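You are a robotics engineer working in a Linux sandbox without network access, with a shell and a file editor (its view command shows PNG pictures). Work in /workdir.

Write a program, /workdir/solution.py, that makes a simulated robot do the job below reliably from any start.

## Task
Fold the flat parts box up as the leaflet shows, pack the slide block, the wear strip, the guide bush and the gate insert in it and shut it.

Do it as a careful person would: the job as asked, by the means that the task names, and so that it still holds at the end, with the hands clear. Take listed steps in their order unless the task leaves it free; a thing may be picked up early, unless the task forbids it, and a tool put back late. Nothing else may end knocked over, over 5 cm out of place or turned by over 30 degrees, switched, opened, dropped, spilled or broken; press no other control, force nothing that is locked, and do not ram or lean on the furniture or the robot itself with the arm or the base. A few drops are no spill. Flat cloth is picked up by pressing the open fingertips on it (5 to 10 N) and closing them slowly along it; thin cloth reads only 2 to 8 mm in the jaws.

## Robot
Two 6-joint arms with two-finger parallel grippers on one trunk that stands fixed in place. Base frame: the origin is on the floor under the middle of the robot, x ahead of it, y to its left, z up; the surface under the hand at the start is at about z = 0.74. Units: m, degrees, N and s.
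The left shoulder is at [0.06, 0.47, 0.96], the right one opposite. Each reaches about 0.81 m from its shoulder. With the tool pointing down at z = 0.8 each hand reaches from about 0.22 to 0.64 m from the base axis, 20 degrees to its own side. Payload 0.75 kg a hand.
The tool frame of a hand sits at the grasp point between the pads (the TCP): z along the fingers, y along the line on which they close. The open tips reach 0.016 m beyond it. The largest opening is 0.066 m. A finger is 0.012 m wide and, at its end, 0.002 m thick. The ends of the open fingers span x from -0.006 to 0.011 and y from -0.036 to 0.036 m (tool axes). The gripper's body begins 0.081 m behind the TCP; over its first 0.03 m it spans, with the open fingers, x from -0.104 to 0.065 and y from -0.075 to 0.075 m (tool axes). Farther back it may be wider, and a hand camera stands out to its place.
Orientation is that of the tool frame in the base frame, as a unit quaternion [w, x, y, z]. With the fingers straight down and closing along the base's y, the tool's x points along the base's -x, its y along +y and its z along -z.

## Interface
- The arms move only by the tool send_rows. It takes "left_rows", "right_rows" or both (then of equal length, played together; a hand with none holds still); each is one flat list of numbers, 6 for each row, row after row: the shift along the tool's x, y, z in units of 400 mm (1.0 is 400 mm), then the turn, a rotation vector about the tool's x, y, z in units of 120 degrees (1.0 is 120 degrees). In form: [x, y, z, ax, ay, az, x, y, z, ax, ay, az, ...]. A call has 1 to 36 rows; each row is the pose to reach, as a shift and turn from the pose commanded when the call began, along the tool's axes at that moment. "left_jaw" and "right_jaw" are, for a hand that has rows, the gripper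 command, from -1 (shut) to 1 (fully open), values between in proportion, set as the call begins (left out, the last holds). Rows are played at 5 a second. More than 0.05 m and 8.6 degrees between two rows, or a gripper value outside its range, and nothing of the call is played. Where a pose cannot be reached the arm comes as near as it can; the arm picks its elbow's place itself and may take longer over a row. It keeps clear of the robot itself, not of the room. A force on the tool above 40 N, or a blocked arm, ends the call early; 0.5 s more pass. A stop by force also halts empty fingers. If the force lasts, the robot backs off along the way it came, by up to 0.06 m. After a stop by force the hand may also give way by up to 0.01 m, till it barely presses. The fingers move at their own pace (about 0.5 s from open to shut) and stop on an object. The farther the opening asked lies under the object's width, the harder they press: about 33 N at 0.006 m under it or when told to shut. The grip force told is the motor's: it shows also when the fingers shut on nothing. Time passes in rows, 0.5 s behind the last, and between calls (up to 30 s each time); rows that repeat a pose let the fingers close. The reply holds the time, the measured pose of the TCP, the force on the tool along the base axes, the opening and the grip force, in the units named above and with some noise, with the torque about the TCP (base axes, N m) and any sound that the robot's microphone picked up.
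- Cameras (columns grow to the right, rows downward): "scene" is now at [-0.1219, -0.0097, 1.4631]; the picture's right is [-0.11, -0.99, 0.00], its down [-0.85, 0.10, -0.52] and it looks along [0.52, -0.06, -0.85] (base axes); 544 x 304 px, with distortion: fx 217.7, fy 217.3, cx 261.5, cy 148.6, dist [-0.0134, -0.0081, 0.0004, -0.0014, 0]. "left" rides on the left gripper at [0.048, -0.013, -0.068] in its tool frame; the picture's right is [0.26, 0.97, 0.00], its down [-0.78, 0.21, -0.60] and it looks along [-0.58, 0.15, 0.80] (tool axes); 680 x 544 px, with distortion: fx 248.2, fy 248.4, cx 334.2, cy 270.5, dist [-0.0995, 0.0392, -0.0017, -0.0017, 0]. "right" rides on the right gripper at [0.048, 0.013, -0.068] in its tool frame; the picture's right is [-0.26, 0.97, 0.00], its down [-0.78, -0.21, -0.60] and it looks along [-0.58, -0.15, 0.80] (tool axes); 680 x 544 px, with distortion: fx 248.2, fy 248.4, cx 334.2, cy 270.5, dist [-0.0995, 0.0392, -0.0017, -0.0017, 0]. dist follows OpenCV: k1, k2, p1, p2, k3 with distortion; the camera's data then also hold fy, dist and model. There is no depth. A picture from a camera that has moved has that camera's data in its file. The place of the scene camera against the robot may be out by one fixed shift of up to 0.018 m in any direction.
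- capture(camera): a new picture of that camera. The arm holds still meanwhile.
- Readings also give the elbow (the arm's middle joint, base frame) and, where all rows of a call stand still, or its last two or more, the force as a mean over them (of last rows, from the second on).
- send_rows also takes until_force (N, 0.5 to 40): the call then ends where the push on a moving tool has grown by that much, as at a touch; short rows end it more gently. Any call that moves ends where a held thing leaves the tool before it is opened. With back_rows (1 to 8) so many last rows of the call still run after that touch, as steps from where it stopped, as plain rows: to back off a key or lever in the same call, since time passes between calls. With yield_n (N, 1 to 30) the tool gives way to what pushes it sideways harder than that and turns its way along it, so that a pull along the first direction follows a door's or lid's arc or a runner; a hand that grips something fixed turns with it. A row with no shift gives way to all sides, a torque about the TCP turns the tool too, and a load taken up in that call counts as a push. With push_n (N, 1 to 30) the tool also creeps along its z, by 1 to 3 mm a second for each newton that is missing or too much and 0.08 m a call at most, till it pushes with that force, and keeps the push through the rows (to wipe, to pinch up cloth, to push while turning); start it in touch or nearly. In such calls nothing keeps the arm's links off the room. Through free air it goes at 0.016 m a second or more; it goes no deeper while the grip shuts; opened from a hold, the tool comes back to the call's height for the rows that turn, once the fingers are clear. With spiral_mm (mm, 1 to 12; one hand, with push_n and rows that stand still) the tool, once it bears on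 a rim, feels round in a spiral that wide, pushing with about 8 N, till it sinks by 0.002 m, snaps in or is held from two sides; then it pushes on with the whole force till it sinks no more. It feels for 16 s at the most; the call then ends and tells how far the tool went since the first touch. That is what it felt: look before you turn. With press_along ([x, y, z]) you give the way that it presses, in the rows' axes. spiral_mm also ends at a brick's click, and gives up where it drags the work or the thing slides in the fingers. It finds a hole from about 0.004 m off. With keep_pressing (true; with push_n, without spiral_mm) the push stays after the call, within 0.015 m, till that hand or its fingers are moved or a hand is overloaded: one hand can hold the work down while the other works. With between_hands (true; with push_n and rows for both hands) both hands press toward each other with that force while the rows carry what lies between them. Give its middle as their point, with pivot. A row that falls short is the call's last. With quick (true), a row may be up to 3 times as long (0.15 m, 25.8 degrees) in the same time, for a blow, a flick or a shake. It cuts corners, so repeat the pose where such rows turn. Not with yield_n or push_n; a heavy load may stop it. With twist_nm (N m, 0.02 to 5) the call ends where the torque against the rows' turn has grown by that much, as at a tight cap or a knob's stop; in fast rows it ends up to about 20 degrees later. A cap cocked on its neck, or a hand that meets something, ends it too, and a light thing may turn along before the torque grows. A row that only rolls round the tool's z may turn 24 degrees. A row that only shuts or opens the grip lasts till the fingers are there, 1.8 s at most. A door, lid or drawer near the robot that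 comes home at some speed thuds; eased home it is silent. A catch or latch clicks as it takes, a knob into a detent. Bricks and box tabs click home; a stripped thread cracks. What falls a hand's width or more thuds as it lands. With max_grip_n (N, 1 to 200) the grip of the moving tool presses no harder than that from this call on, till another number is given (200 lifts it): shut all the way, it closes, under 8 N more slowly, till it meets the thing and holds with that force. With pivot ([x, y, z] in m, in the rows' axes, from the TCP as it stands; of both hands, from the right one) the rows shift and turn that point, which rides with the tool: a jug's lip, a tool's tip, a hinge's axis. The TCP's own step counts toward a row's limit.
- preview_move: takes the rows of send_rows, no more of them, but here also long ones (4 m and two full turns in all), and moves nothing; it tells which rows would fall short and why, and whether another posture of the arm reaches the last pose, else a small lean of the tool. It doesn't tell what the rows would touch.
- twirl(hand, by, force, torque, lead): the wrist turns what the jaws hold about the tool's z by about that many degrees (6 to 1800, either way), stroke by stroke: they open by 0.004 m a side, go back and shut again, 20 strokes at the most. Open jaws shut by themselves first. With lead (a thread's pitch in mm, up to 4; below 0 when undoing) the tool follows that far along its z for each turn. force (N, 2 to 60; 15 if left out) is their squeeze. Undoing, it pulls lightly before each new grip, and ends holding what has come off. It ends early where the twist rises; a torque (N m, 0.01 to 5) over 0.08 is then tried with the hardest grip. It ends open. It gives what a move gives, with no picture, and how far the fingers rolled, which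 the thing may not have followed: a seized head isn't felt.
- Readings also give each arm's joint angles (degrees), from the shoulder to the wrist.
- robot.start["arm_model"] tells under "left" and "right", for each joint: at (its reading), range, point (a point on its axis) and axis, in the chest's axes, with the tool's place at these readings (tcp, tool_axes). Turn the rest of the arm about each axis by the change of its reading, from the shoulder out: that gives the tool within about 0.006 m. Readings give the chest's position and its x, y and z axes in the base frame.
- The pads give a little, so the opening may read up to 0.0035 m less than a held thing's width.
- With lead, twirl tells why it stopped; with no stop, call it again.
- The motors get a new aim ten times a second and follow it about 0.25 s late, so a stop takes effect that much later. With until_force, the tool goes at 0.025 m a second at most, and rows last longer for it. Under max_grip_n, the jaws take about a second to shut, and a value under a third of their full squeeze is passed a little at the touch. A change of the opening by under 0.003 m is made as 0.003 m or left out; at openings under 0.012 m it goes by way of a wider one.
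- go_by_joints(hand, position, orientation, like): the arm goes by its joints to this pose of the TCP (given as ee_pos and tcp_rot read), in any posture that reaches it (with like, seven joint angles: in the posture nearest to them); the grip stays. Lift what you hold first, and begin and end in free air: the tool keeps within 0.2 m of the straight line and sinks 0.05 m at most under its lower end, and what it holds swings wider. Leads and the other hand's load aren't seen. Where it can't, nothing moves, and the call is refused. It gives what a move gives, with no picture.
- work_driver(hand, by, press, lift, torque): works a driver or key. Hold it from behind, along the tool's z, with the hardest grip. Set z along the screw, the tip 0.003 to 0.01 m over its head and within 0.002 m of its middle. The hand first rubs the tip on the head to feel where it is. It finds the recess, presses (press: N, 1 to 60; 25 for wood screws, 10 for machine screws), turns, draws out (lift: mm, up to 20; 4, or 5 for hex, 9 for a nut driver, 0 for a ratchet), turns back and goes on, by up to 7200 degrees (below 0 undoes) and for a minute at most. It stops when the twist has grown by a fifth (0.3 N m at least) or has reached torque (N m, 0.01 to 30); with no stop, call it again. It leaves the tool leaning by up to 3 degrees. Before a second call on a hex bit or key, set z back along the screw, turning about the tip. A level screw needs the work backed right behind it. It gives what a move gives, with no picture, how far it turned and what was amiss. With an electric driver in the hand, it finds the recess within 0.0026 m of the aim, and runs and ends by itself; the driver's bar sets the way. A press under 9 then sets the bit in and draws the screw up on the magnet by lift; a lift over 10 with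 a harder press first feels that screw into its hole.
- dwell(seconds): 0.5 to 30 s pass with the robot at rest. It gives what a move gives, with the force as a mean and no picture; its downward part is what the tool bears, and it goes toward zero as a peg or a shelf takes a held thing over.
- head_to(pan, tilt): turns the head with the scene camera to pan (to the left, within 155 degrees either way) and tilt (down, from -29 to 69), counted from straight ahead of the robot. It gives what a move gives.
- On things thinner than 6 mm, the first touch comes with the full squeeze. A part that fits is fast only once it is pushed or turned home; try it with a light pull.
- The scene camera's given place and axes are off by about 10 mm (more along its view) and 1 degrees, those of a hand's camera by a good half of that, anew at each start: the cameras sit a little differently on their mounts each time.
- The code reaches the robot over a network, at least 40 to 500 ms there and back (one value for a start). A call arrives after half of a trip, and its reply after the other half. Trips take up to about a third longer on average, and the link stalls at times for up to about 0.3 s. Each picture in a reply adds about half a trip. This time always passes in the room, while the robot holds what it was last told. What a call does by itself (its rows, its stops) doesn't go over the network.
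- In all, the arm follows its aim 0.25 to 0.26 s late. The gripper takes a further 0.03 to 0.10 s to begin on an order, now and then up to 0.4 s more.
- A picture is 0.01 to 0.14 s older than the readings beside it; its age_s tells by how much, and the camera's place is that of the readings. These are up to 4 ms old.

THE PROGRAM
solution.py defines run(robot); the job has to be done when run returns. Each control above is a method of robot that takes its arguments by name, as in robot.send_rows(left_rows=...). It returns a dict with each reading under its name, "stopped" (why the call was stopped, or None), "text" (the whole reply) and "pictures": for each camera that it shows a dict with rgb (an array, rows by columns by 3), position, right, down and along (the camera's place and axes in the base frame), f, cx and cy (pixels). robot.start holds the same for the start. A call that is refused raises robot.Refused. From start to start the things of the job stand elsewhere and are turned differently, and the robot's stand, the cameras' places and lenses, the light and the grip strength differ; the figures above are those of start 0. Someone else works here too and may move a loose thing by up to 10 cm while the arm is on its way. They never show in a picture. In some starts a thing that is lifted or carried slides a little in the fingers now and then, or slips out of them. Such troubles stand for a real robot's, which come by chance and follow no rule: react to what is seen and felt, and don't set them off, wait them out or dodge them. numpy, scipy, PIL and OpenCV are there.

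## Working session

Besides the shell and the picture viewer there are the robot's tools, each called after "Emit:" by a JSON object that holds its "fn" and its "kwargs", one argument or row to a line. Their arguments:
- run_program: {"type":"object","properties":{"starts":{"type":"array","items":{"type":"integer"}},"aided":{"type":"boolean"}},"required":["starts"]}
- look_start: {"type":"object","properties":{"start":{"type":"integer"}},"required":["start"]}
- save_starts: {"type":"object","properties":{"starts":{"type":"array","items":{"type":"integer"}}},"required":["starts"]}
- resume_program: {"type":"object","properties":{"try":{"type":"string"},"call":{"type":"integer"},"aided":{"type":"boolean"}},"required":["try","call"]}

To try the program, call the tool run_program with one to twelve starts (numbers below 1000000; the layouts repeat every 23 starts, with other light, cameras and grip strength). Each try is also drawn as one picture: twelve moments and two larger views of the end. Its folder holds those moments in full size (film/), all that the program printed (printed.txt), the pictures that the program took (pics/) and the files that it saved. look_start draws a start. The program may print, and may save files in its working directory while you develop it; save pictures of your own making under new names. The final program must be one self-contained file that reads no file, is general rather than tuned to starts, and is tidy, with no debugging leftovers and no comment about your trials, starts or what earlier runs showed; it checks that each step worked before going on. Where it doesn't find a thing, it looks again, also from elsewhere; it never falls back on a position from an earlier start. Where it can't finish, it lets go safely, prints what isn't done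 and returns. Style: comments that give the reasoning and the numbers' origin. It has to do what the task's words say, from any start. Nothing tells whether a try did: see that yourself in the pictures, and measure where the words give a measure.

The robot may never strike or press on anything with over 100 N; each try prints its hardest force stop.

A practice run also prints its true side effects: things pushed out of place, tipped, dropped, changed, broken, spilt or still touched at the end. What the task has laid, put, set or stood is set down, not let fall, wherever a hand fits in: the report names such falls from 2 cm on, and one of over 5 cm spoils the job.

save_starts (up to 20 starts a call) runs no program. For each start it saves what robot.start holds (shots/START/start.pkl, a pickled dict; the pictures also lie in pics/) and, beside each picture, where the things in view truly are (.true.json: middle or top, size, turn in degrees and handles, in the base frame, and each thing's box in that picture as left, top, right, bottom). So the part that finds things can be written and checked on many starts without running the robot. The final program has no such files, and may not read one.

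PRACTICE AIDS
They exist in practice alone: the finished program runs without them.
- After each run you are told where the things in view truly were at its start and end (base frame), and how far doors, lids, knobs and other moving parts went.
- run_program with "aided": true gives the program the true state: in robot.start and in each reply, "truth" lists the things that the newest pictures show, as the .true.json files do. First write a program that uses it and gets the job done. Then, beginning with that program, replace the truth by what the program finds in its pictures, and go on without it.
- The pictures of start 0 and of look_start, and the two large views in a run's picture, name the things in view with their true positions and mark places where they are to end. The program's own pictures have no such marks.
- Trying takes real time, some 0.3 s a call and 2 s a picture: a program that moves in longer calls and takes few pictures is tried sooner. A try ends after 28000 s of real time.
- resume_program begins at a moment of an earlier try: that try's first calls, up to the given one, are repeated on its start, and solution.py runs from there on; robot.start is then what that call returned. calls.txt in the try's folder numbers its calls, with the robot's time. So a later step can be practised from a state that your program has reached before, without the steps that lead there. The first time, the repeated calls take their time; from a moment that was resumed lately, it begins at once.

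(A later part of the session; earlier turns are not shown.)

```bash
cd /workdir && ls runs | tail -5 && wc -l src/*.py && cat dev/show.py
```

```text
076_start36
076_start37
076_start39
076_start41
076_start44
    88 src/a_head.py
   150 src/b_box.py
   109 src/c_view.py
   304 src/d_arm.py
   169 src/e_see.py
    85 src/f_survey.py
    72 src/g_follow.py
    71 src/h_bench.py
   267 src/i_fold.py
   116 src/j_roll.py
   166 src/k_pack.py
    89 src/m_shut.py
   468 src/n_job.py
  2154 total
#!/usr/bin/env python3
# show.py run[:start,start] [from step] [to step] [-v]
import sys,re,glob
a=[x for x in sys.argv[1:] if x!='-v']; verbose='-v' in sys.argv
run,_,st=a[0].partition(':'); lo=int(a[1]) if len(a)>1 else 0; hi=int(a[2]) if len(a)>2 else 99
for d in sorted(glob.glob(f'/workdir/runs/{int(run):03d}_*')):
    if st and re.sub(r'.*start','',d) not in st.split(','): continue
    print('==',d[14:]); last={}; step=0; out=''
    for l in open(d+'/log.txt'):
        l=l.rstrip()
        m=re.match(r'STEP (\d+)',l)
        if m: step=int(m[1])
        def f(m):
            same=m[1] in last and abs(last[m[1]]-int(m[2]))<=1
            if not same: last[m[1]]=int(m[2])
            return '' if same else m[0]
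        if not l.startswith('END'): l=re.sub(r' ([A-Z]{2,4})=(-?\d+)',f,l)
        if not lo<=step<=hi: continue
        if not verbose:
            if l.startswith('    .'): continue
            m=re.match(r'   route room (-?\d+)',l)
            if m and int(m[1])>3: continue
            if re.match(r'  seen \d+ fit (0\.[789]|1)\d* err -?[0-3] -?[0-3] -?[01] *\|[^=]*$',l) and not out.startswith(' slide'): continue
        out=l if not l.startswith(('  seen','   route')) or not out.startswith(' slide') else (' slide' if out!=' slide' or l.startswith('   route') else '')
        l=re.sub(r'(\d)\.\d(?=[ \]])',r'\1',l) if not verbose and 'zero' not in l and 'grip' not in l else l
        l=re.sub(r' +',' ',l).replace('[ ','[').replace('stops so far: ','').replace('the commanded pose is now the measured one','').replace('(the readings are from after the stop)','')
        print(l[:190])
```

```bash
cd /workdir && cat src/n_job.py
```

```text
# ---------------------------------------------------------------- the job
# Where the box best stands for each step (x, y, yaw). Flat panels are prised up with their crease
# pointing at the right shoulder, as the wrist can lean both ways only about that line; the roll
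# and the packing need the box within the left arm's reach too.
FOR_SIDES, FOR_FRONT, FOR_ROLL = (0.335, -0.30, -66), (0.37, -0.27, -150), (0.36, -0.17, -83)
FOR_WINGS, FOR_FLAP, FOR_PACKING = (0.31, -0.335, -65), (0.33, -0.19, -156), (0.33, -0.10, -155)
EARS = {"right front ear": FOR_SIDES, "left front ear": FOR_FRONT, "right back ear": FOR_FRONT, "left back ear": FOR_FRONT}
GOOD_FIT = 0.7   # share of the borders found: the right pose finds 0.8 or more, a wrong one under half
AS_IT_WAS = ({},)


class Job:
    def __init__(self, robot):
        self.hands = Hands(robot)
        self.box = self.bench = None
        self.views = []   # pictures of the box since it was last touched
        self.parts = {}   # where each part was last seen
        self.scene_error = np.eye(4)
        self.stumbled = False   # whether the last attempt ended in a mishap

    # ---- seeing
    def scene(self):
        view = View(self.hands.robot.capture(camera="scene")["pictures"]["scene"])
        view.camera = view.camera @ self.scene_error
        height, width = view.hidden.shape
        deck = np.vstack([view.project([(NEAR_LIMIT, y, TABLE) for y in np.linspace(0.6, -0.8, 15)]), (width, height), (0, height)])
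        view.hidden |= cv2.fillPoly(np.zeros((height, width), np.uint8), [deck.astype(np.int32)], 1) > 0
        keep(self.hands, view, 'scene')  #DBG
        return view

    def park(self, *arms):
        for arm in arms:
            if apart(arm.aim, PARK[arm.name])[0] > 20 * MM:
                self.hands.go(arm, PARK[arm.name])

    def survey(self):
        """Find the blank, calibrate on it, and map the free table. It must lie still through all of it."""
        hands = self.hands
        for pan, tilt in ((-15, 54), (-15, 54), (-35, 50), (5, 50)):
            try:
                self.park(*hands.arms)
                hands.take(hands.robot.head_to(pan=pan, tilt=tilt))
                before = search_box(self.scene(), Box(0, 0, 0))
                if before is None:
                    continue
                self.box = calibrate(hands, before)
                scene = self.scene()
                after = search_box(scene, before)
                if after is None or moved(before, after):
                    continue
                given = scene.camera
                scene.camera = self.box.frame @ inverse(after.frame) @ given
                align_camera(scene, self.box, 10 * MM, 3 * MM)
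                self.scene_error = inverse(given) @ scene.camera
                calibrated(self)  #DBG
                self.look_over()
                self.bench = Bench([scene, self.scene()], self.box)
                return
            except Mishap as why:
                print("looking again:", why)
                self.let_go()
        raise GiveUp("the flat box was not found")

    def fits(self, slack, outcomes=AS_IT_WAS, least=GOOD_FIT, doubt=3 * DEG):
        """Fit each outcome to the newest pictures and keep the best, if it agrees with them."""
        box = max((follow(self.views[-3:], self.box, outcome, slack) for outcome in outcomes), key=lambda box: box.support)
        box = judged(self, box, outcomes, least)  #DBG
        good = box.fit > least and box.doubt < doubt
        self.box = box if good else self.box
        return good

    def take_overviews(self, outcomes, count):
        arm, box = self.hands.right, self.box
        target = (box.rims(["floor", "lid"]).mean(0) + box.rims(list(outcomes[0]) or ["floor"]).mean(0)) / 2
        for _ in range(count):
            self.hands.go(arm, overview(arm, target, box.frame[:3, 1], 0.31, self.views[-2:]))
            self.views.append(self.hands.look(arm))

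    def look_over(self, outcomes=AS_IT_WAS, count=2, least=GOOD_FIT):
        """Find the box after it was touched. If it is not as expected, look from elsewhere, then allow
        for knocks to any standing panel, then search the table."""
        self.take_overviews(outcomes, count)
        if self.fits(24 * MM, outcomes, least):
            return
        self.views = self.views[-count:]
        self.take_overviews(outcomes, 1)
        if self.fits(40 * MM, outcomes, least):
            return
        locked = family("front") + upright_sides(self.box) if self.angle("front") > 84 else []
        loose = {name: (int(self.angle(name)) - 30, int(self.angle(name)) + 30) for name in CREASES
                 if self.angle(name) > 10 and name not in locked}
        for lost in (False, True):
            if lost:
                self.park(*self.hands.arms)
                self.box = search_box(self.scene(), self.box, self.bench) or self.box
            self.views = []
            self.take_overviews(outcomes, 3)
            if (self.fits(40 * MM, outcomes, least - 0.06, np.inf)
                    or self.fits(40 * MM, [{**loose, **outcome} for outcome in outcomes], least - 0.06, np.inf)):
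                return
        raise GiveUp("the box cannot be made out")

    def approach(self, T):
        """Bring the right hand over its work, and make sure from there that the box is still where it was."""
        arm, planned = self.hands.right, self.box
        self.hands.go(arm, T)
        self.views.append(self.hands.look(arm))
        if not self.fits(8 * MM):
            self.views = []
            self.look_over()
            self.hands.go(arm, T)
        if moved(planned, self.box):
            raise Mishap("the box has been moved")

    # ---- trying, and trying again
    def let_go(self):
        """Open a little, draw the fingers straight out and rise; the left hand goes home."""
        hands = self.hands
        for arm in hands.arms:
            for _ in range(3):
                try:
                    arm.restart()
                    if carry(arm.tool, TIP)[2] < TABLE + 0.16:
                        hands.move(arm, raised(arm.aim, 3 * MM), jaw=min(arm.width + 14 * MM, OPEN), max_grip_n=FULL_GRIP)
                        hands.move(arm, backed(arm.aim, 40 * MM), raised(backed(arm.aim, 40 * MM), 60 * MM))
                    if arm is hands.left:
                        self.park(arm)
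                    break
                except Mishap as why:
                    print("letting go:", why)

    def attempt(self, action, outcomes=AS_IT_WAS, count=1, least=GOOD_FIT):
        """Do something to the box, then see what has come of it."""
        hands, self.stumbled = self.hands, False
        for step in (action, lambda: None, lambda: None):
            try:
                step()
                self.views = [hands.look(hands.right)]
                return self.look_over(outcomes, count, least)
            except Mishap as why:
                print("mishap:", why)
                log('  MISHAP', why)  #DBG
                self.stumbled = True
                self.let_go()
        raise GiveUp("the right hand cannot move freely")

    def stand(self, wanted, ease, drift=(0, 0, 0)):
        """Slide the box to where the next step has room and ease, unless it has them already."""
        def slide():
            means = (Tow if upright_sides(self.box) else Drag)(self.hands, self.hands.right, self.bench.route(self.box, place))
            self.approach(means.hover)
            means.run(self.bench.route(self.box, place))
            self.box = place.changed(self.box.folds)

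        for _ in range(3):
            place = self.bench.stand(self.box, wanted, ease, drift, not self.stumbled)
            if not moved(self.box, place):
                return
            log(' slide to', bstr(place)[:24])  #DBG
            self.attempt(slide)

    # ---- folding
    def angle(self, name):
        return self.box.folds[name] / DEG

    def prise_up(self, name, along, wanted, ease=lambda box: np.inf):
        """Bring a flat panel to rest at 20 degrees or more, so that a finger fits under its edge."""
        def fork(box):
            return Fork(self.hands, self.hands.right, box, name, along)

        def pump():
            self.approach(fork(self.box).hover)
            working = fork(self.box)
            try:
                working.pump()
            finally:
                self.box = self.box.changed(shift=working.slid())
                working.leave()

        drift = -PANELS[name][1] * 35 * MM
        for _ in range(6):
            if self.angle(name) >= 20:
                return
            self.stand(wanted, lambda box: min(fork(box).ease, ease(box.changed(shift=box.frame[:3, :3] @ drift))), drift)
            log(' pump', name)  #DBG
            self.attempt(pump, [{name: (-4, 50)}])
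        if self.angle(name) < 17:
            raise GiveUp(f"the {name} does not come up")

    def crease(self, name, along, wanted, enough, deepest=136, stages=None):
        """Fold a panel until it rests at `enough` degrees."""
        def grip(box, depth=22 * MM):
            states = [box.changed({name: angle * DEG}) for angle in np.linspace(50, deepest, 4)]
            return edge_grip(self.hands, self.hands.right, name, along, states, depth)

        def bend():
            steep = self.angle(name) > 50
            held = grip(self.box, 13 * MM if steep and stages else 22 * MM)
            self.approach(raised(held.tool(self.box.changed({name: 90 * DEG})), 80 * MM) if steep else held.hover)
            if steep:
                held.take(self.box, 40 * MM)
                held.check()
            else:
                held.scoop(self.box, self.box.changed({name: max(self.angle(name) + 10, min(self.angle(name) + 27, 55)) * DEG}))
            self.box = held.box
            held.bend(90, 2)
            held.bend(deepest)
            if steep and stages:
                return held.flatten(stages)
            held.bend(0.6 * (deepest - 15) + 6, 1)
            if not stages:
                return held.release(44 * MM)
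            held.take_higher(9 * MM)
            held.bend(deepest)
            held.flatten(stages)

        for _ in range(4):
            self.prise_up(name, along, wanted, lambda box: grip(box).ease)
            self.stand(wanted, lambda box: grip(box).ease)
            log(' bend', name)  #DBG
            self.attempt(bend, [{name: (0, 110), **{ear: (-16, 0) for ear in family(name)[1:]}}])
            if self.angle(name) >= enough:
                return
        raise GiveUp(f"the {name} does not stay up")

    def ear(self, name):
        side = PANELS[name][0]

        def grip(box):
            return ear_grip(self.hands, self.hands.right, box, name)

        def turn_in():
            held = grip(self.box)
            self.approach(held.hover)
            rest, upright = self.box.folds[side], self.box.changed({side: 86 * DEG})
            # The open jaws meet the leaning ear half way; their squeeze then sets the side upright.
            T = held.tool(upright)
            T[:2, 3] += (carry(held.tool(self.box), TIP) - carry(T, TIP))[:2] / 2
            held.take(upright, 44 * MM, T)
            held.check()
            # The box would spin with the ear, unless the side's far end is levered onto the table.
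            outward = PANELS[name][1]
            corner = carry(upright.frame, (91.4 * PANELS[side][1] + 68 * outward) * MM)
            held.slant = about(corner, upright.frame[:3, :3] @ np.cross(outward, Z) * 5 * DEG)
            held.bend(45, 0)  #DBG
            log(peek(self.hands, held.arm), held.arm.lag() / MM)  #DBG
            held.bend(110, 0)  #DBG
            log('    ', peek(self.hands, held.arm), held.arm.lag() / MM)  #DBG
            held.bend(163, 0)
            log('    ', peek(self.hands, held.arm), held.arm.lag() / MM)  #DBG
            held.bend(90, 0)
            held.slant = np.eye(4)
            held.release(30 * MM)
            self.box = held.box.changed({side: rest})

        for _ in range(4):
            if self.angle(name) >= 78:
                return
            self.stand(EARS[name], lambda box: grip(box).ease)
            log(' ear', name)  #DBG
            self.attempt(turn_in, [{name: (-30, 110)}])
        if self.angle(name) < 78:
            raise GiveUp(f"the {name} does not stay in")

    def roll(self):
        hands = self.hands

        def found_again(box, outcome):
            """The wall's spring shoves the box by some millimetres, and each counts for a degree of the wall."""
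            self.box, self.views = box, [hands.look(hands.right)]
            self.fits(12 * MM, [outcome])
            return Roll(hands, self.box)

        def roll_over():
            self.approach(Roll(hands, self.box).hover)
            hold = holding_grip(hands, self.box)
            hands.go(hands.left, hold.hover)
            hold.take(self.box, 26 * MM)
            hold.check()
            hold.bring(self.box.bent(left_side=80), 10)
            roll = found_again(hold.box, {})
            if self.angle("front") < 40:
                # Lifting the wall from so low, the finger creeps up onto its top; so it takes the wall a second time.
                roll.raise_wall(hold)
                roll.let_sink()
                roll = found_again(self.box.bent(front=44, left_side=92), {"front": (24, 60)})
            roll.raise_wall(hold)
            roll = found_again(self.box.bent(front=83, left_side=92, left_front_ear=88, right_front_ear=88), {})
            roll.hook()
            hands.play(hands.left, [Push(hold.tool(hold.box), -Z * force) for force in (12, 6, 0)])
            hold.release(26 * MM)
            roll.lock()
            self.park(hands.left)
            roll.leave()

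        outcomes = [{"front": (10, 70), "top": top} for top in (5, 20, 35)]
        outcomes.append({"front": 90, "top": 80, "inner": 99, "left side": 89, "right side": 89, "left front ear": 90, "right front ear": 90})
        for _ in range(4):
            self.prise_up("front", 0, FOR_FRONT)
            self.stand(FOR_ROLL, lambda box: Roll(hands, box).ease())
            log(' roll')  #DBG
            self.attempt(roll_over, outcomes, count=2)
            # Only its tabs can hold the wall upright: left to itself it springs back to 50 degrees.
            if self.angle("front") > 84:
                return
        raise GiveUp("the front wall's tabs are not in their slots")

    def raise_back(self):
        """By a wing, bring back wall and lid upright; under the lid's weight they sink back to about 32 degrees."""
        hands, left = self.hands, self.hands.left

        def holds(box):
            """The grip on a wing and, as the empty box would slide rather than bend, a pin on the floor's other half."""
            states = [box] + [box.bent(back=back, lid=0) for back in (45, 89)]
            choice = [(Grip(hands, hands.right, side + " wing", np.array([107 * s, 174, 0]) * MM + Z * CARD / 2, -s * X - Y, states),
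                       *floor_pin(left, box, -52 * MM * s)) for side, s in SIDES.items()]
            return max(((min(grip.ease, ease), grip, pin) for grip, ease, pin in choice), key=lambda each: each[0])

        def lift():
            self.approach(holds(self.box)[1].hover)
            _, held, pin = holds(self.box)
            hands.go(left, raised(pin, HOVER))
            hands.move(left, raised(pin, 6 * MM), step=20 * MM, jaw=0)
            hands.play(left, [Push(raised(pin, -0.1 * MM * force), -Z * force) for force in (0, 5, 10, 10)])
            held.take(self.box, 30 * MM)
            held.check()
            for back in (45, 89, 46):
                held.bring(held.box.bent(back=back, lid=0))
                log('    ', peek(hands, hands.right), hands.right.lag() / MM, 'gap %.0f' % (hand_gap(hands) / MM))  #DBG
            held.release(30 * MM)
            self.box = held.box
            hands.move(left, raised(pin, 10 * MM), raised(backed(pin, 60 * MM), 60 * MM), step=20 * MM)
            self.park(left)

        for further in (0, 15 * MM, 30 * MM, 0):
            self.stand(np.add(FOR_PACKING, (further, 0, 0)), lambda box: min(holds(box)[0], packing_ease(left, box)))
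            log(' lift')  #DBG
            self.attempt(lift, [{"back": (0, 60), "lid": (-10, 20)}])
            if self.angle("back") > 26:
                return
        raise GiveUp("the back wall does not come up")

    # ---- packing and shutting
    def find_part(self, name):
        """Look where the part was last seen, then along the table. A second picture from elsewhere tells its height."""
        hands, left = self.hands, self.hands.left
        targets = [self.parts.pop(name)[:3, 3]] if name in self.parts else []
        targets += [np.array([x, y, TABLE]) for y in (0.15, -0.05, 0.33) for x in (0.42, 0.31, 0.53)] + [self.box.frame[:3, 3]]
        for target in targets:
            views = []
            while len(views) < 2:
                hands.go(left, overview(left, target, Y, 0.28, views))
                views.append(hands.look(left))
                seen = search_parts(views, target, 0.2, (TABLE + BOARD, TABLE + CARD / 2))
                parted(self, seen)  #DBG
                self.parts.update(seen)
                if name not in seen:
                    break
                target = seen[name][:3, 3]
            else:
                return
        raise GiveUp(f"the {name} was not found")

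    def still_there(self, name):
        """Whether a picture from where the left hand is shows the part as last known."""
        known = self.parts[name]
        floor = known[2, 3] - PARTS[name][0][2] * MM / 2
        seen = search_parts([self.hands.look(self.hands.left)], known[:3, 3], 0.1, (floor,))
        parted(self, seen)  #DBG
        self.parts[name] = seen.get(name, known)
        return name in seen and apart(seen[name], known)[0] < 10 * MM

    def pack(self, name):
        hands, left = self.hands, self.hands.left

        def plan():
            transfer = best_transfer(hands, name, self.parts, self.box)
            if transfer is None:
                raise Mishap(f"the {name} and its place are not both within reach")
            return transfer

        for _ in range(7):
            try:
                self.park(hands.right)
                self.find_part(name)
                if in_place(name, self.parts[name], self.box):
                    return
                hands.go(left, plan().hover)
                if not self.still_there(name):
                    continue
                transfer = plan()
                log('  ease %.0f room %.0f w %.0f lean %.0f' % (transfer.ease / DEG, transfer.room / MM, transfer.width / MM, np.degrees(np.arccos(-transfer.pick[2, 2]))))  #DBG
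                if apart(left.aim, transfer.hover)[1] > 20 * DEG:
                    hands.go(left, transfer.hover)
                transfer.run()
                self.parts[name] = transfer.target
                if self.still_there(name) and in_place(name, self.parts[name], self.box):
                    return
            except Mishap as why:
                print("mishap:", why)
                log('  MISHAP', why)  #DBG
                self.let_go()
            self.park(left)
            self.views = []
            self.look_over()
            if packing_ease(left, self.box) < 4 * DEG:
                self.stand(FOR_PACKING, lambda box: packing_ease(left, box))
        raise GiveUp(f"the {name} is not in the box")

    def shut(self):
        hands = self.hands

        def close():
            self.approach(Lid(hands, hands.right, self.box).hover)
            Lid(hands, hands.right, self.box).close()
            self.box = self.box.bent(**outcomes[0])

        # Shut, ajar with the flap behind the wall, or sprung open. An open box also shows most
        # of a shut one's borders, so the fit has to be better than usual.
        outcomes = [dict(back=88, lid=93, flap=86), dict(back=87, lid=86, flap=86), dict(back=86, lid=79, flap=90),
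                    dict(back=(14, 70), lid=(-10, 60), flap=58)]
        self.park(hands.left)
        self.views = []
        self.look_over()
        for _ in range(5):
            if Lid(hands, hands.right, self.box).ease < 4 * DEG:
                self.stand(FOR_PACKING, lambda box: Lid(hands, hands.right, box).ease)
            log(' shut')  #DBG
            self.attempt(close, outcomes, count=3, least=0.82)
            if self.angle("back") + self.angle("lid") > 176:
                return
        raise GiveUp("the lid does not stay shut")

    def steps(self):
        return ([("find the box", self.survey)]
                + [(f"raise the {side} side", lambda side=side: self.crease(side + " side", 0, FOR_SIDES, 78, stages=PRESS_DOWN)) for side in SIDES]
                + [(f"turn the {ear} in", lambda ear=ear: self.ear(ear)) for ear in EARS]
                + [("crease the inner wall", lambda: self.crease("inner", 0, FOR_FRONT, 62, 140)),
                   ("roll the front wall and lock its tabs", self.roll)]
                + [(f"fold the {side} wing", lambda side=side: self.crease(side + " wing", 0.2, FOR_WINGS, 85, stages=PRESS_FLAT)) for side in SIDES]
                + [("fold the flap", lambda: self.crease("flap", 0, FOR_FLAP, 50, 113)), ("raise the back wall", self.raise_back)]
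                + [(f"pack the {name}", lambda name=name: self.pack(name)) for name in PARTS]
                + [("shut the lid", self.shut)])


def moved(a, b):
    return np.hypot(a.x - b.x, a.y - b.y) > 10 * MM or abs(wrap(a.yaw - b.yaw)) > 4 * DEG


def run(robot):
    job = Job(robot)
    job, first = begin(job, robot)  #DBG
    left = job.steps()
    left = left[first:LAST]  #DBG
    try:
        while left:
            checkpoint(job, left[0][0])  #DBG
            left[0][1]()
            left.pop(0)
    except (GiveUp, Mishap) as why:
        print(f"Stopped: {why}. Not done: " + "; ".join(what for what, _ in left) + ".")
        log('GAVE UP', left[0][0], why)  #DBG
        job.let_go()
    try:
        job.park(*job.hands.arms)
    except Mishap as why:
        print("The hands could not go home:", why)
    finish(job, left)  #DBG
```

```bash
cd /workdir && cat src/a_head.py src/b_box.py src/d_arm.py
```

```text
import re

import numpy as np
import cv2
from scipy.ndimage import map_coordinates
from scipy.spatial.transform import Rotation

MM = 0.001
DEG = np.pi / 180
X, Y, Z = np.eye(3)
TABLE = 0.74


class GiveUp(Exception):
    """The job cannot be finished; the text says why."""


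class Mishap(Exception):
    """A move did not go as planned; the step is looked at and tried again."""


# ---------------------------------------------------------------- rigid motions
def unit(v):
    v = np.asarray(v, float)
    return v / np.linalg.norm(v)


def turn(rotvec):
    """Rotation matrix of a rotation vector (Rodrigues)."""
    x, y, z = rotvec
    a = (x * x + y * y + z * z) ** 0.5
    if a < 1e-12:
        return np.eye(3)
    K = np.array([[0, -z, y], [z, 0, -x], [-y, x, 0]]) / a
    return np.eye(3) + np.sin(a) * K + (1 - np.cos(a)) * K @ K


def rotvec_of(R):
    return Rotation.from_matrix(R).as_rotvec()


def pose(R=None, p=(0, 0, 0)):
    T = np.eye(4)
    T[:3, :3] = np.eye(3) if R is None else R
    T[:3, 3] = p
    return T


def inverse(T):
    return pose(T[:3, :3].T, -T[:3, :3].T @ T[:3, 3])


def carry(T, points):
    return np.asarray(points, float) @ T[:3, :3].T + T[:3, 3]


def nudge(v):
    """Pose of a small shift v[:3] and turn v[3:]."""
    return pose(turn(v[3:]), v[:3])


def about(point, rotvec):
    """Turn about an axis through a point."""
    R = turn(rotvec)
    return pose(R, point - R @ point)


def axes(z, y):
    """Tool axes with the fingers along z, closing as nearly along y as that allows."""
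    z = unit(z)
    y = unit(y - z * np.dot(y, z))
    return np.column_stack([np.cross(y, z), y, z])


def wrap(angle):
    return (angle + np.pi) % (2 * np.pi) - np.pi


def least_squares(residuals, x, steps=4, h=1e-5):
    """Gauss-Newton; returns the solution and its covariance."""
    x = np.array(x, float)
    for _ in range(steps):
        r = residuals(x)
        J = np.column_stack([(residuals(x + h * e) - r) / h for e in np.eye(len(x))])
        covariance = np.linalg.inv(J.T @ J)
        x -= covariance @ J.T @ r
    return x, covariance


# ---------------------------------------------------------------- the box
# Box axes: origin on the table under the floor's middle, X to the box's right, Y toward the
# lid. The die-cut outline (mm) was measured on rectified pictures of the flat blank.
CARD = 2.8 * MM


def both_sides(points):
    """Whole outline from its right half."""
    return points + [(-x, y) for x, y in points[::-1]]


# name: parent, direction away from the crease, the crease's distance along it, convex pieces
PANELS = {
    "floor": (None, None, 0, [both_sides([(91.4, -71.4), (91.4, 71.4)])]),
    "front": ("floor", -Y, 71.4, [both_sides([(91.8, -120.4), (91.8, -71.4)])]),
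    "top": ("front", -Y, 120.4, [both_sides([(87.7, -127.4), (87.7, -120.4)])]),
    "inner": ("top", -Y, 127.4, [both_sides([(84.6, -172.5), (87.7, -127.4)])] + [
        [(s * 34, -175.4), (s * 66, -175.4), (s * 68, -172.5), (s * 32, -172.5)] for s in (1, -1)]),
    "back": ("floor", Y, 71.4, [both_sides([(91.4, 71.4), (91.4, 120.4)])]),
    "lid": ("back", Y, 120.4, [both_sides([(87, 120.4), (87, 253.2)])]),
    "flap": ("lid", Y, 253.2, [both_sides([(81, 253.2), (71, 294)])]),
}
SIDES = {"right": 1, "left": -1}
for _name, _s in SIDES.items():
    for _panel, _parent, _out, _crease, _outline in (
        ("side", "floor", _s * X, 91.4, [(91.4, -68.1), (140.7, -68.1), (140.7, 68.1), (91.4, 68.1)]),
        ("front ear", _name + " side", -Y, 68,
         [(94.5, -127.2), (128.6, -127.2), (138.8, -107), (138.8, -68), (94.5, -68)]),
        ("back ear", _name + " side", Y, 68,
         [(94.5, 68), (138.8, 68), (138.8, 104.4), (128.8, 124), (94.5, 124)]),
        ("wing", "lid", _s * X, 87,
         [(87, 126), (96, 128.4), (106.4, 136.6), (117.3, 151.3), (127.8, 171), (127.8, 230.3), (87, 246.7)]),
    ):
        PANELS[f"{_name} {_panel}"] = (_parent, _out, _crease, [[(_s * x, y) for x, y in _outline]])
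CREASES = list(PANELS)[1:]
SLOTS = [[(s * 31.8, -66.8), (s * 68.3, -66.8), (s * 68.3, -62.3), (s * 31.8, -62.3)] for s in (1, -1)]


def crease_line(name):
    """A point on a crease and its axis in the flat blank; a positive turn folds inward."""
    _, out, distance, _ = PANELS[name]
    return out * distance * MM + Z * CARD / 2, np.cross(out, Z)


class Box:
    """Where the box stands and how far each crease is folded (radians)."""

    def __init__(self, x, y, yaw, folds=None):
        self.x, self.y, self.yaw = x, y, yaw
        self.folds = dict.fromkeys(CREASES, 0.0)
        self.folds.update(folds or {})

    def changed(self, folds=None, shift=(0, 0, 0)):
        return Box(self.x + shift[0], self.y + shift[1], self.yaw + shift[2], {**self.folds, **(folds or {})})

    @property
    def frame(self):
        return pose(turn(Z * self.yaw), (self.x, self.y, TABLE))

    def bent(self, **degrees):
        return self.changed({name.replace("_", " "): angle * DEG for name, angle in degrees.items()})

    def panel_poses(self):
        """For each panel, the motion that takes flat-blank coordinates to the base frame."""
        poses = {"floor": self.frame}
        for name in CREASES:
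            point, axis = crease_line(name)
            poses[name] = poses[PANELS[name][0]] @ about(point, axis * self.folds[name])
        return poses

    def rims(self, panels=PANELS):
        poses = self.panel_poses()
        return np.vstack([carry(poses[name], RIMS[name][0]) for name in panels])


def blend(a, b, share):
    """A box part of the way from one state to another."""
    return a.changed({n: a.folds[n] + share * (b.folds[n] - a.folds[n]) for n in CREASES},
                     share * np.array([b.x - a.x, b.y - a.y, wrap(b.yaw - a.yaw)]))


def panel_length(name):
    _, out, distance, pieces = PANELS[name]
    return (max(np.dot(corner, out[:2]) for corner in pieces[0]) - distance) * MM


def family(name):
    """A panel and all that hangs on it."""
    return [name] + [n for child in CREASES if PANELS[child][0] == name for n in family(child)]


def anticlockwise(outline):
    P = np.array(outline, float) * MM
    Q = np.roll(P, -1, 0)
    return P if np.sum(P[:, 0] * Q[:, 1] - P[:, 1] * Q[:, 0]) > 0 else P[::-1]


NOTHING, CUT, OUTER, WHITE = range(4)


def prism(name, outline):
    """Planes n.p <= d of a convex piece of card, and what each shows: a face, a fold or a cut edge."""
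    P = anticlockwise(outline)
    E = np.roll(P, -1, 0) - P
    N = np.column_stack([E[:, 1], -E[:, 0], 0 * E[:, 0]]) / np.linalg.norm(E, axis=1)[:, None]
    creases = [PANELS[n][1:3] for n in CREASES if name in (n, PANELS[n][0])]
    creased = [any(abs(middle @ out[:2] / MM - distance) < 0.3 for out, distance in creases) for middle in P + E / 2]
    return np.vstack([Z, -Z, N]), np.r_[CARD, 0, np.sum(N[:, :2] * P, 1)], np.r_[WHITE, OUTER, np.where(creased, OUTER, CUT)]


def rim_points(outlines, spacing=4 * MM):
    """Points on both rims of the cut edges, with the edge's direction."""
    points, directions = [], []
    for outline in outlines:
        P = anticlockwise(outline)
        for a, b in zip(P, np.roll(P, -1, 0)):
            n = max(1, int(np.linalg.norm(b - a) / spacing))
            for z in (CARD, 0):
                points += [np.r_[a + (b - a) * (k + 0.5) / n, z] for k in range(n)]
                directions += [np.r_[unit(b - a), 0]] * n
    return np.array(points), np.array(directions)


PRISMS = [(name, *prism(name, piece)) for name in PANELS for piece in PANELS[name][3]]
RIMS = {name: rim_points(PANELS[name][3] + (SLOTS if name == "floor" else [])) for name in PANELS}


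def cast_rays(poses, origin, rays):
    """What each ray from the origin meets first on the box, and how far away."""
    kind = np.full(len(rays), NOTHING)
    depth = np.full(len(rays), np.inf)
    for name, normals, offsets, kinds in PRISMS:
        T = poses[name]
        o, d = T[:3, :3].T @ (origin - T[:3, 3]), rays @ T[:3, :3]
        rate = d @ normals.T
        rate[np.abs(rate) < 1e-9] = 1e-9
        t = (offsets - normals @ o) / rate
        entries = np.where(rate < 0, t, -np.inf)
        entry, leave = entries.max(1), np.where(rate > 0, t, np.inf).min(1)
        hit = (entry < leave) & (entry > 0) & (entry < depth)
        # The outside is white too, but it looks so only where it faces the ceiling's light.
        face = np.where((kinds == OUTER) & (normals @ T[2, :3] > 0.3), WHITE, kinds)[entries.argmax(1)]
        if name == "floor":
            at = (o + d * np.where(hit, entry, 0)[:, None]) / MM
            (x0, y0), _, (x1, y1), _ = SLOTS[0]
            face[(np.abs(at[:, 0]) > x0) & (np.abs(at[:, 0]) < x1) & (at[:, 1] > y0) & (at[:, 1] < y1)] = CUT
        kind[hit], depth[hit] = face[hit], entry[hit]
    return kind, depth

# ---------------------------------------------------------------- the arms
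# Link sizes and joint ranges follow from robot.start["arm_model"].
UPPER_ARM, ELBOW_SET, FOREARM, HAND = 0.3059, 11.31 * DEG, 0.300, 0.1997
RANGES = np.radians([[-175, 175], [-104, 70], [2, 178], [-175, 175], [-105, 126], [-175, 175]])
# Friction leaves each joint this far short of its aim, and gravity pulls it this far beyond it
# for each metre that the hand stands out from it (aim against reading, over free moves).
DEAD_BAND = np.radians([0.1, 0.75, 0.35, 0.17, 0.25, 0.17])
SAG = np.radians([0, 2.5, 1.7, 1.0, 1.0, 0])
# The servos' stiffness (N m a radian), from the readings while pressing on the table.
STIFFNESS = np.array([43, 265, 227, 10.4, 37, 10.4])
# The robot's own deck overhangs the table out to x = 0.15, and its arms will not go nearer.
DECK_EDGE = 0.15
OPEN = 66 * MM
FULL_GRIP = 200
LONGEST_ROW = (45 * MM, 8 * DEG)
# Middle of a fingertip's end in tool axes, the jaws shut; the end is 10 mm wide.
TIP = np.array([3.2, 0, 16]) * MM


def finger(side, opening=OPEN):
    """End of the inner face of the finger on the tool's +y (1) or -y (-1) side."""
    return TIP + Y * side * opening / 2


def placed(point, R, at=TIP):
    """Tool pose with axes R that brings the tool point `at` to a point."""
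    return pose(R, point - R @ at)


def raised(T, height):
    return pose(None, Z * height) @ T


def backed(T, distance):
    return T @ pose(None, -Z * distance)


def heading(angle):
    return np.array([np.cos(angle), np.sin(angle), 0])


def leaning(tilt, toward, y):
    """Tool axes with the hand leaning from upright toward a level direction."""
    return axes(-Z * np.cos(tilt) - unit(toward) * np.sin(tilt), y)


# Corners of the gripper's body and of the wrist behind it, from the robot's description.
BODY = np.array([(x, y, z) for x in (-0.104, 0.065) for y in (-0.075, 0.075) for z in (-0.081, -0.111)]
                + [(x, y, -HAND) for x in (-0.04, 0.04) for y in (-0.04, 0.04)])


def hand_balls(T, opening):
    """The hand as spheres (centres, radii): slide rail, brackets, wrist and the tapering fingers."""
    balls = [(0, y, -100, 26) for y in (-50, -25, 0, 25, 50)] + [(-50, 0, -110, 30), (-78, 0, -110, 30), (45, 0, -88, 25)]
    balls += [(0, 0, z, 40) for z in (-140, -180, -220)]
    balls += [(x, s * (opening / MM / 2 + r), z, r) for s in (1, -1)
              for x, z, r in ((3, 10, 4), (2, -5, 8), (0, -25, 13), (0, -50, 18), (0, -70, 20))]
    balls = np.array(balls) * MM
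    return carry(T, balls[:, :3]), balls[:, 3]


def clearance(T, opening, points):
    centres, radii = hand_balls(T, opening)
    return (np.linalg.norm(centres[:, None] - points, axis=2) - radii[:, None]).min()


class Push:
    """A tool pose in which the tool point `at` also presses with a force (N, base axes)."""

    def __init__(self, T, force=(0, 0, 0), at=TIP):
        self.T, self.force, self.at = T, np.asarray(force, float), at


def between(A, B, share):
    return pose(A[:3, :3] @ turn(share * rotvec_of(A[:3, :3].T @ B[:3, :3])), A[:3, 3] + share * (B[:3, 3] - A[:3, 3]))


def apart(A, B):
    return np.linalg.norm(A[:3, 3] - B[:3, 3]), np.linalg.norm(rotvec_of(A[:3, :3].T @ B[:3, :3]))


def line(A, B, step=10 * MM):
    """Poses from just after A to B, a step (or 0.6 degrees for each of its mm) apart."""
    shift, angle = apart(A, B)
    n = int(max(shift / step, angle / min(7 * DEG, step * 10)) + 0.999) or 1
    return [between(A, B, k / n) for k in range(1, n + 1)]


class Arm:
    """One arm: its kinematics, what calibration found, and what it was last told."""

    def __init__(self, name):
        self.name = name
        self.side = 1 if name == "left" else -1
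        self.shoulder = np.array([0.06, 0.47 * self.side, 0.96])
        g = self.side
        view = np.column_stack([[0.256 * g, 0.9667, 0], [-0.7757, 0.2055 * g, -0.5968], [-0.577, 0.1526 * g, 0.8024]])
        self.mount = pose(Rotation.from_matrix(view).as_matrix(), [0.0475, -0.0127 * g, -0.0673])
        self.zero_errors = np.zeros(6)   # true joint angles less their readings
        self.mount_error = np.zeros(6)
        self.lead = np.zeros(6)          # how far the aim is set ahead, against friction
        self.trim = np.zeros(6)
        self.told = self.goal = self.aim = self.aim_joints = self.joints = self.read_pose = self.force = self.width = None

    def forward(self, q):
        g = -self.side
        R = turn(Z * g * q[0])
        elbow = self.shoulder + R @ turn(Y * (q[1] + ELBOW_SET)) @ Z * UPPER_ARM
        R = R @ turn(Y * (q[1] + q[2]))
        wrist = elbow + R[:, 2] * FOREARM
        R = R @ turn(Z * g * q[3]) @ turn(Y * q[4]) @ turn(Z * g * q[5])
        return pose(R, wrist + R[:, 2] * HAND)

    def jacobian(self, q, at):
        """Shift of a tool point (rows 0 to 2) and turn of the tool (3 to 5) for each joint."""
        T = self.forward(q)
        moved = [self.forward(q + 1e-4 * e) for e in np.eye(6)]
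        return np.column_stack([np.r_[carry(M, at) - carry(T, at), rotvec_of(M[:3, :3] @ T[:3, :3].T)] for M in moved]) / 1e-4

    def give(self, push, direction):
        """How far (m) a newton along a direction moves the pressing point against the servos."""
        return np.sum((direction @ self.jacobian(self.solve(push.T), push.at)[:3]) ** 2 / STIFFNESS)

    def solve(self, T):
        """True joint angles for a tool pose, elbow up and wrist bent down; None if out of reach."""
        g = -self.side
        w = T[:3, 3] - T[:3, 2] * HAND - self.shoulder
        d = np.linalg.norm(w)
        if not 0.1 < d < UPPER_ARM + FOREARM - 0.2 * MM:
            return None
        heading, pitch = np.arctan2(w[1], w[0]), np.arctan2(np.hypot(w[0], w[1]), w[2])
        q2 = pitch - np.arccos((UPPER_ARM ** 2 + d * d - FOREARM ** 2) / (2 * UPPER_ARM * d)) - ELBOW_SET
        q3 = pitch + np.arccos((FOREARM ** 2 + d * d - UPPER_ARM ** 2) / (2 * FOREARM * d)) - q2
        M = (turn(Z * heading) @ turn(Y * (q2 + q3))).T @ T[:3, :3]
        return np.array([g * heading, q2, q3, g * np.arctan2(M[1, 2], M[0, 2]), np.arccos(np.clip(M[2, 2], -1, 1)),
                         g * np.arctan2(M[2, 1], -M[2, 0])])

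    def ease(self, T):
        """How far (radians) a pose keeps from the joints' stops, the stretched elbow and wrist, and the deck."""
        q = self.solve(T)
        if q is None:
            return -1.0
        q = q - self.zero_errors
        return min((q - RANGES[:, 0]).min(), (RANGES[:, 1] - q).min(), q[2] - 22 * DEG, q[4] - 8 * DEG,
                   (carry(T, BODY)[:, 0].min() - DECK_EDGE + 10 * MM) * DEG / (2 * MM))

    def path_ease(self, path):
        """The least ease along a path; none if a joint would have to flip on the way."""
        ease = min(self.ease(T) for T in path)
        if ease > 0 and np.abs(np.diff([self.solve(T) for T in path], axis=0)).max() > 150 * DEG:
            return -1.0
        return ease

    def read(self, reply):
        w, x, y, z = reply[self.name + "_tcp_rot"]
        self.read_pose = pose(Rotation.from_quat([x, y, z, w]).as_matrix(), reply[self.name + "_ee_pos"])
        self.joints = np.radians(np.delete(reply[self.name + "_joint angles"], 2))
        self.force = np.array(reply.get(self.name + "_mean force", reply[self.name + "_force"]))
        self.width = reply[self.name + "_width"]

    def corrected(self, joints, read_pose, zero_errors):
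        return self.forward(joints + zero_errors) @ inverse(self.forward(joints)) @ read_pose

    @property
    def tool(self):
        """Where the tool truly is."""
        return self.corrected(self.joints, self.read_pose, self.zero_errors)

    @property
    def camera(self):
        return self.tool @ self.mount @ nudge(self.mount_error)

    def lag(self, at=TIP):
        """From where a tool point is to where it was sent."""
        return carry(self.aim, at) - carry(self.tool, at)

    def restart(self):
        """After a stop the robot counts rows from where the hand stands."""
        self.told, self.aim, self.aim_joints = self.read_pose, self.tool, self.joints + self.zero_errors
        self.goal, self.lead, self.trim = Push(self.aim), np.zeros(6), np.zeros(6)

    def order_for(self, goal):
        """The pose to ask for so that the tool, coming from its last aim, truly gets to a pose or Push."""
        self.goal = goal if isinstance(goal, Push) else Push(goal)
        T = self.goal.T
        q = self.solve(T)
        if q is None:
            raise Mishap(f"the {self.name} hand cannot reach {np.round(T[:3, 3], 3)}")
        if self.aim_joints is not None:
            self.lead = np.clip(self.lead + 4 * (q - self.aim_joints), -DEAD_BAND, DEAD_BAND)
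        self.aim, self.aim_joints = T, q
        levers = -self.jacobian(q, -0.09 * Z)[2]
        strain = self.goal.force @ self.jacobian(q, self.goal.at)[:3] / STIFFNESS
        # Pressing down takes the arm's weight off its joints, and with it part of their friction.
        lead = self.lead * np.clip(1 + self.goal.force[2] / 40, 0.5, 1)
        return self.forward(q - self.zero_errors - SAG * levers + strain + lead + self.trim)

    def correct(self, at):
        """Shift the joints' aims by what the readings still lack; a degree counts as a millimetre."""
        tool = self.tool
        weights = np.r_[[1 / MM] * 3, [1 / DEG] * 3]
        J = self.jacobian(self.aim_joints, at) * weights[:, None]
        miss = np.r_[carry(self.aim, at) - carry(tool, at), rotvec_of(self.aim[:3, :3] @ tool[:3, :3].T)] * weights
        lack = np.linalg.solve(J.T @ J + np.eye(6) / DEG ** 2, J.T @ miss)
        off = np.abs(lack) * np.linalg.norm(J, axis=0) > 0.4
        pulling = self.lead * np.sign(lack) > 0.5 * DEAD_BAND
        self.trim = np.clip(self.trim + lack * (off & pulling), -1.5 * DEG, 1.5 * DEG)
        self.lead = np.where(off & ~pulling, DEAD_BAND * np.sign(lack), self.lead)


class Hands:
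    """Sends the moves of both arms and keeps their readings."""

    def __init__(self, robot):
        self.robot = robot
        self.left, self.right = self.arms = Arm("left"), Arm("right")
        self.clicks = 0
        self.take(robot.start)
        for arm in self.arms:
            arm.restart()

    def take(self, reply):
        self.reply = reply
        self.clicks += reply["text"].count("click")
        for arm in self.arms:
            arm.read(reply)

    def send(self, control, arm, **call):
        try:
            self.take(control(**call))
            trouble = self.reply["stopped"] or ("out of reach" in self.reply["text"] and "out of reach")
            if trouble: log('   STOP', news(self.reply))  #DBG
        except self.robot.Refused as refusal:
            trouble = f"refused: {refusal}"
        if trouble:
            for each in self.arms:
                if each is arm or f"{each.name} hand" in self.reply["text"]:
                    each.restart()
            raise Mishap(trouble)

    def go(self, arm, T):
        """Travel through free air, by the joints."""
        arm.trim = np.zeros(6)
        arm.told = arm.order_for(T)
        x, y, z, w = Rotation.from_matrix(arm.told[:3, :3]).as_quat()
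        self.send(self.robot.go_by_joints, arm, hand=arm.name, position=arm.told[:3, 3].tolist(), orientation=[w, x, y, z],
                  like=np.insert(np.degrees(arm.aim_joints), 2, 0).tolist())

    def play(self, arm, path, jaw=None, **options):
        """Play tool poses or Pushes at five a second; the jaws get their new opening as the first begins."""
        orders = [arm.told]
        try:
            for goal in path:
                last, new = orders[-1], arm.order_for(goal)
                n = 1 + int(max(np.divide(apart(last, new), LONGEST_ROW)))
                orders += [between(last, new, (i + 1) / n) for i in range(n)]
        except Mishap:
            arm.restart()
            raise
        if jaw is not None:
            options[arm.name + "_jaw"] = float(np.clip(2 * jaw / OPEN - 1, -1, 1))
        for first in range(1, len(orders), 36):
            steps = [inverse(arm.told) @ order for order in orders[first:first + 36]]
            arm.told = orders[first + len(steps) - 1]
            options[arm.name + "_rows"] = [float(r) for T in steps for r in (*T[:3, 3] / 0.4, *rotvec_of(T[:3, :3]) / (120 * DEG))]
            self.send(self.robot.send_rows, arm, **options)

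    def slide(self, arm, path, **options):
        """Like play, where card is meant to slide out of the jaws: the robot's stop for that is passed over."""
        for _ in range(2):
            try:
                return self.play(arm, path, **options)
            except Mishap as why:
                row = re.search(r"row (\d+).*left the tool", str(why))
                if not row:
                    raise
                path = path[min(int(row[1]), len(path)) - 1:]
        self.play(arm, path, **options)

    def move(self, arm, *poses, step=10 * MM, **options):
        """Straight lines through the poses."""
        path = [arm.aim]
        for T in poses:
            path += line(path[-1], T, step)
        self.play(arm, path[1:], **options)

    def set_jaws(self, arm, opening, squeeze=FULL_GRIP):
        self.play(arm, [arm.goal], opening, max_grip_n=squeeze)

    def settle(self, arm, at=TIP, within=1.2 * MM):
        """In free air: work off what friction has left of the last move."""
        for _ in range(4):
            if np.linalg.norm(arm.lag(at)) < within:
                break
            arm.correct(at)
            self.play(arm, [arm.aim])

    def look(self, arm):
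        """A picture from a hand; opening the jaws clears the view and lets the arm come to rest."""
        self.set_jaws(arm, OPEN)
        view = View(self.robot.capture(camera=arm.name)["pictures"][arm.name])
        view.camera = arm.camera
        keep(self, view, arm.name)  #DBG
        return view
```

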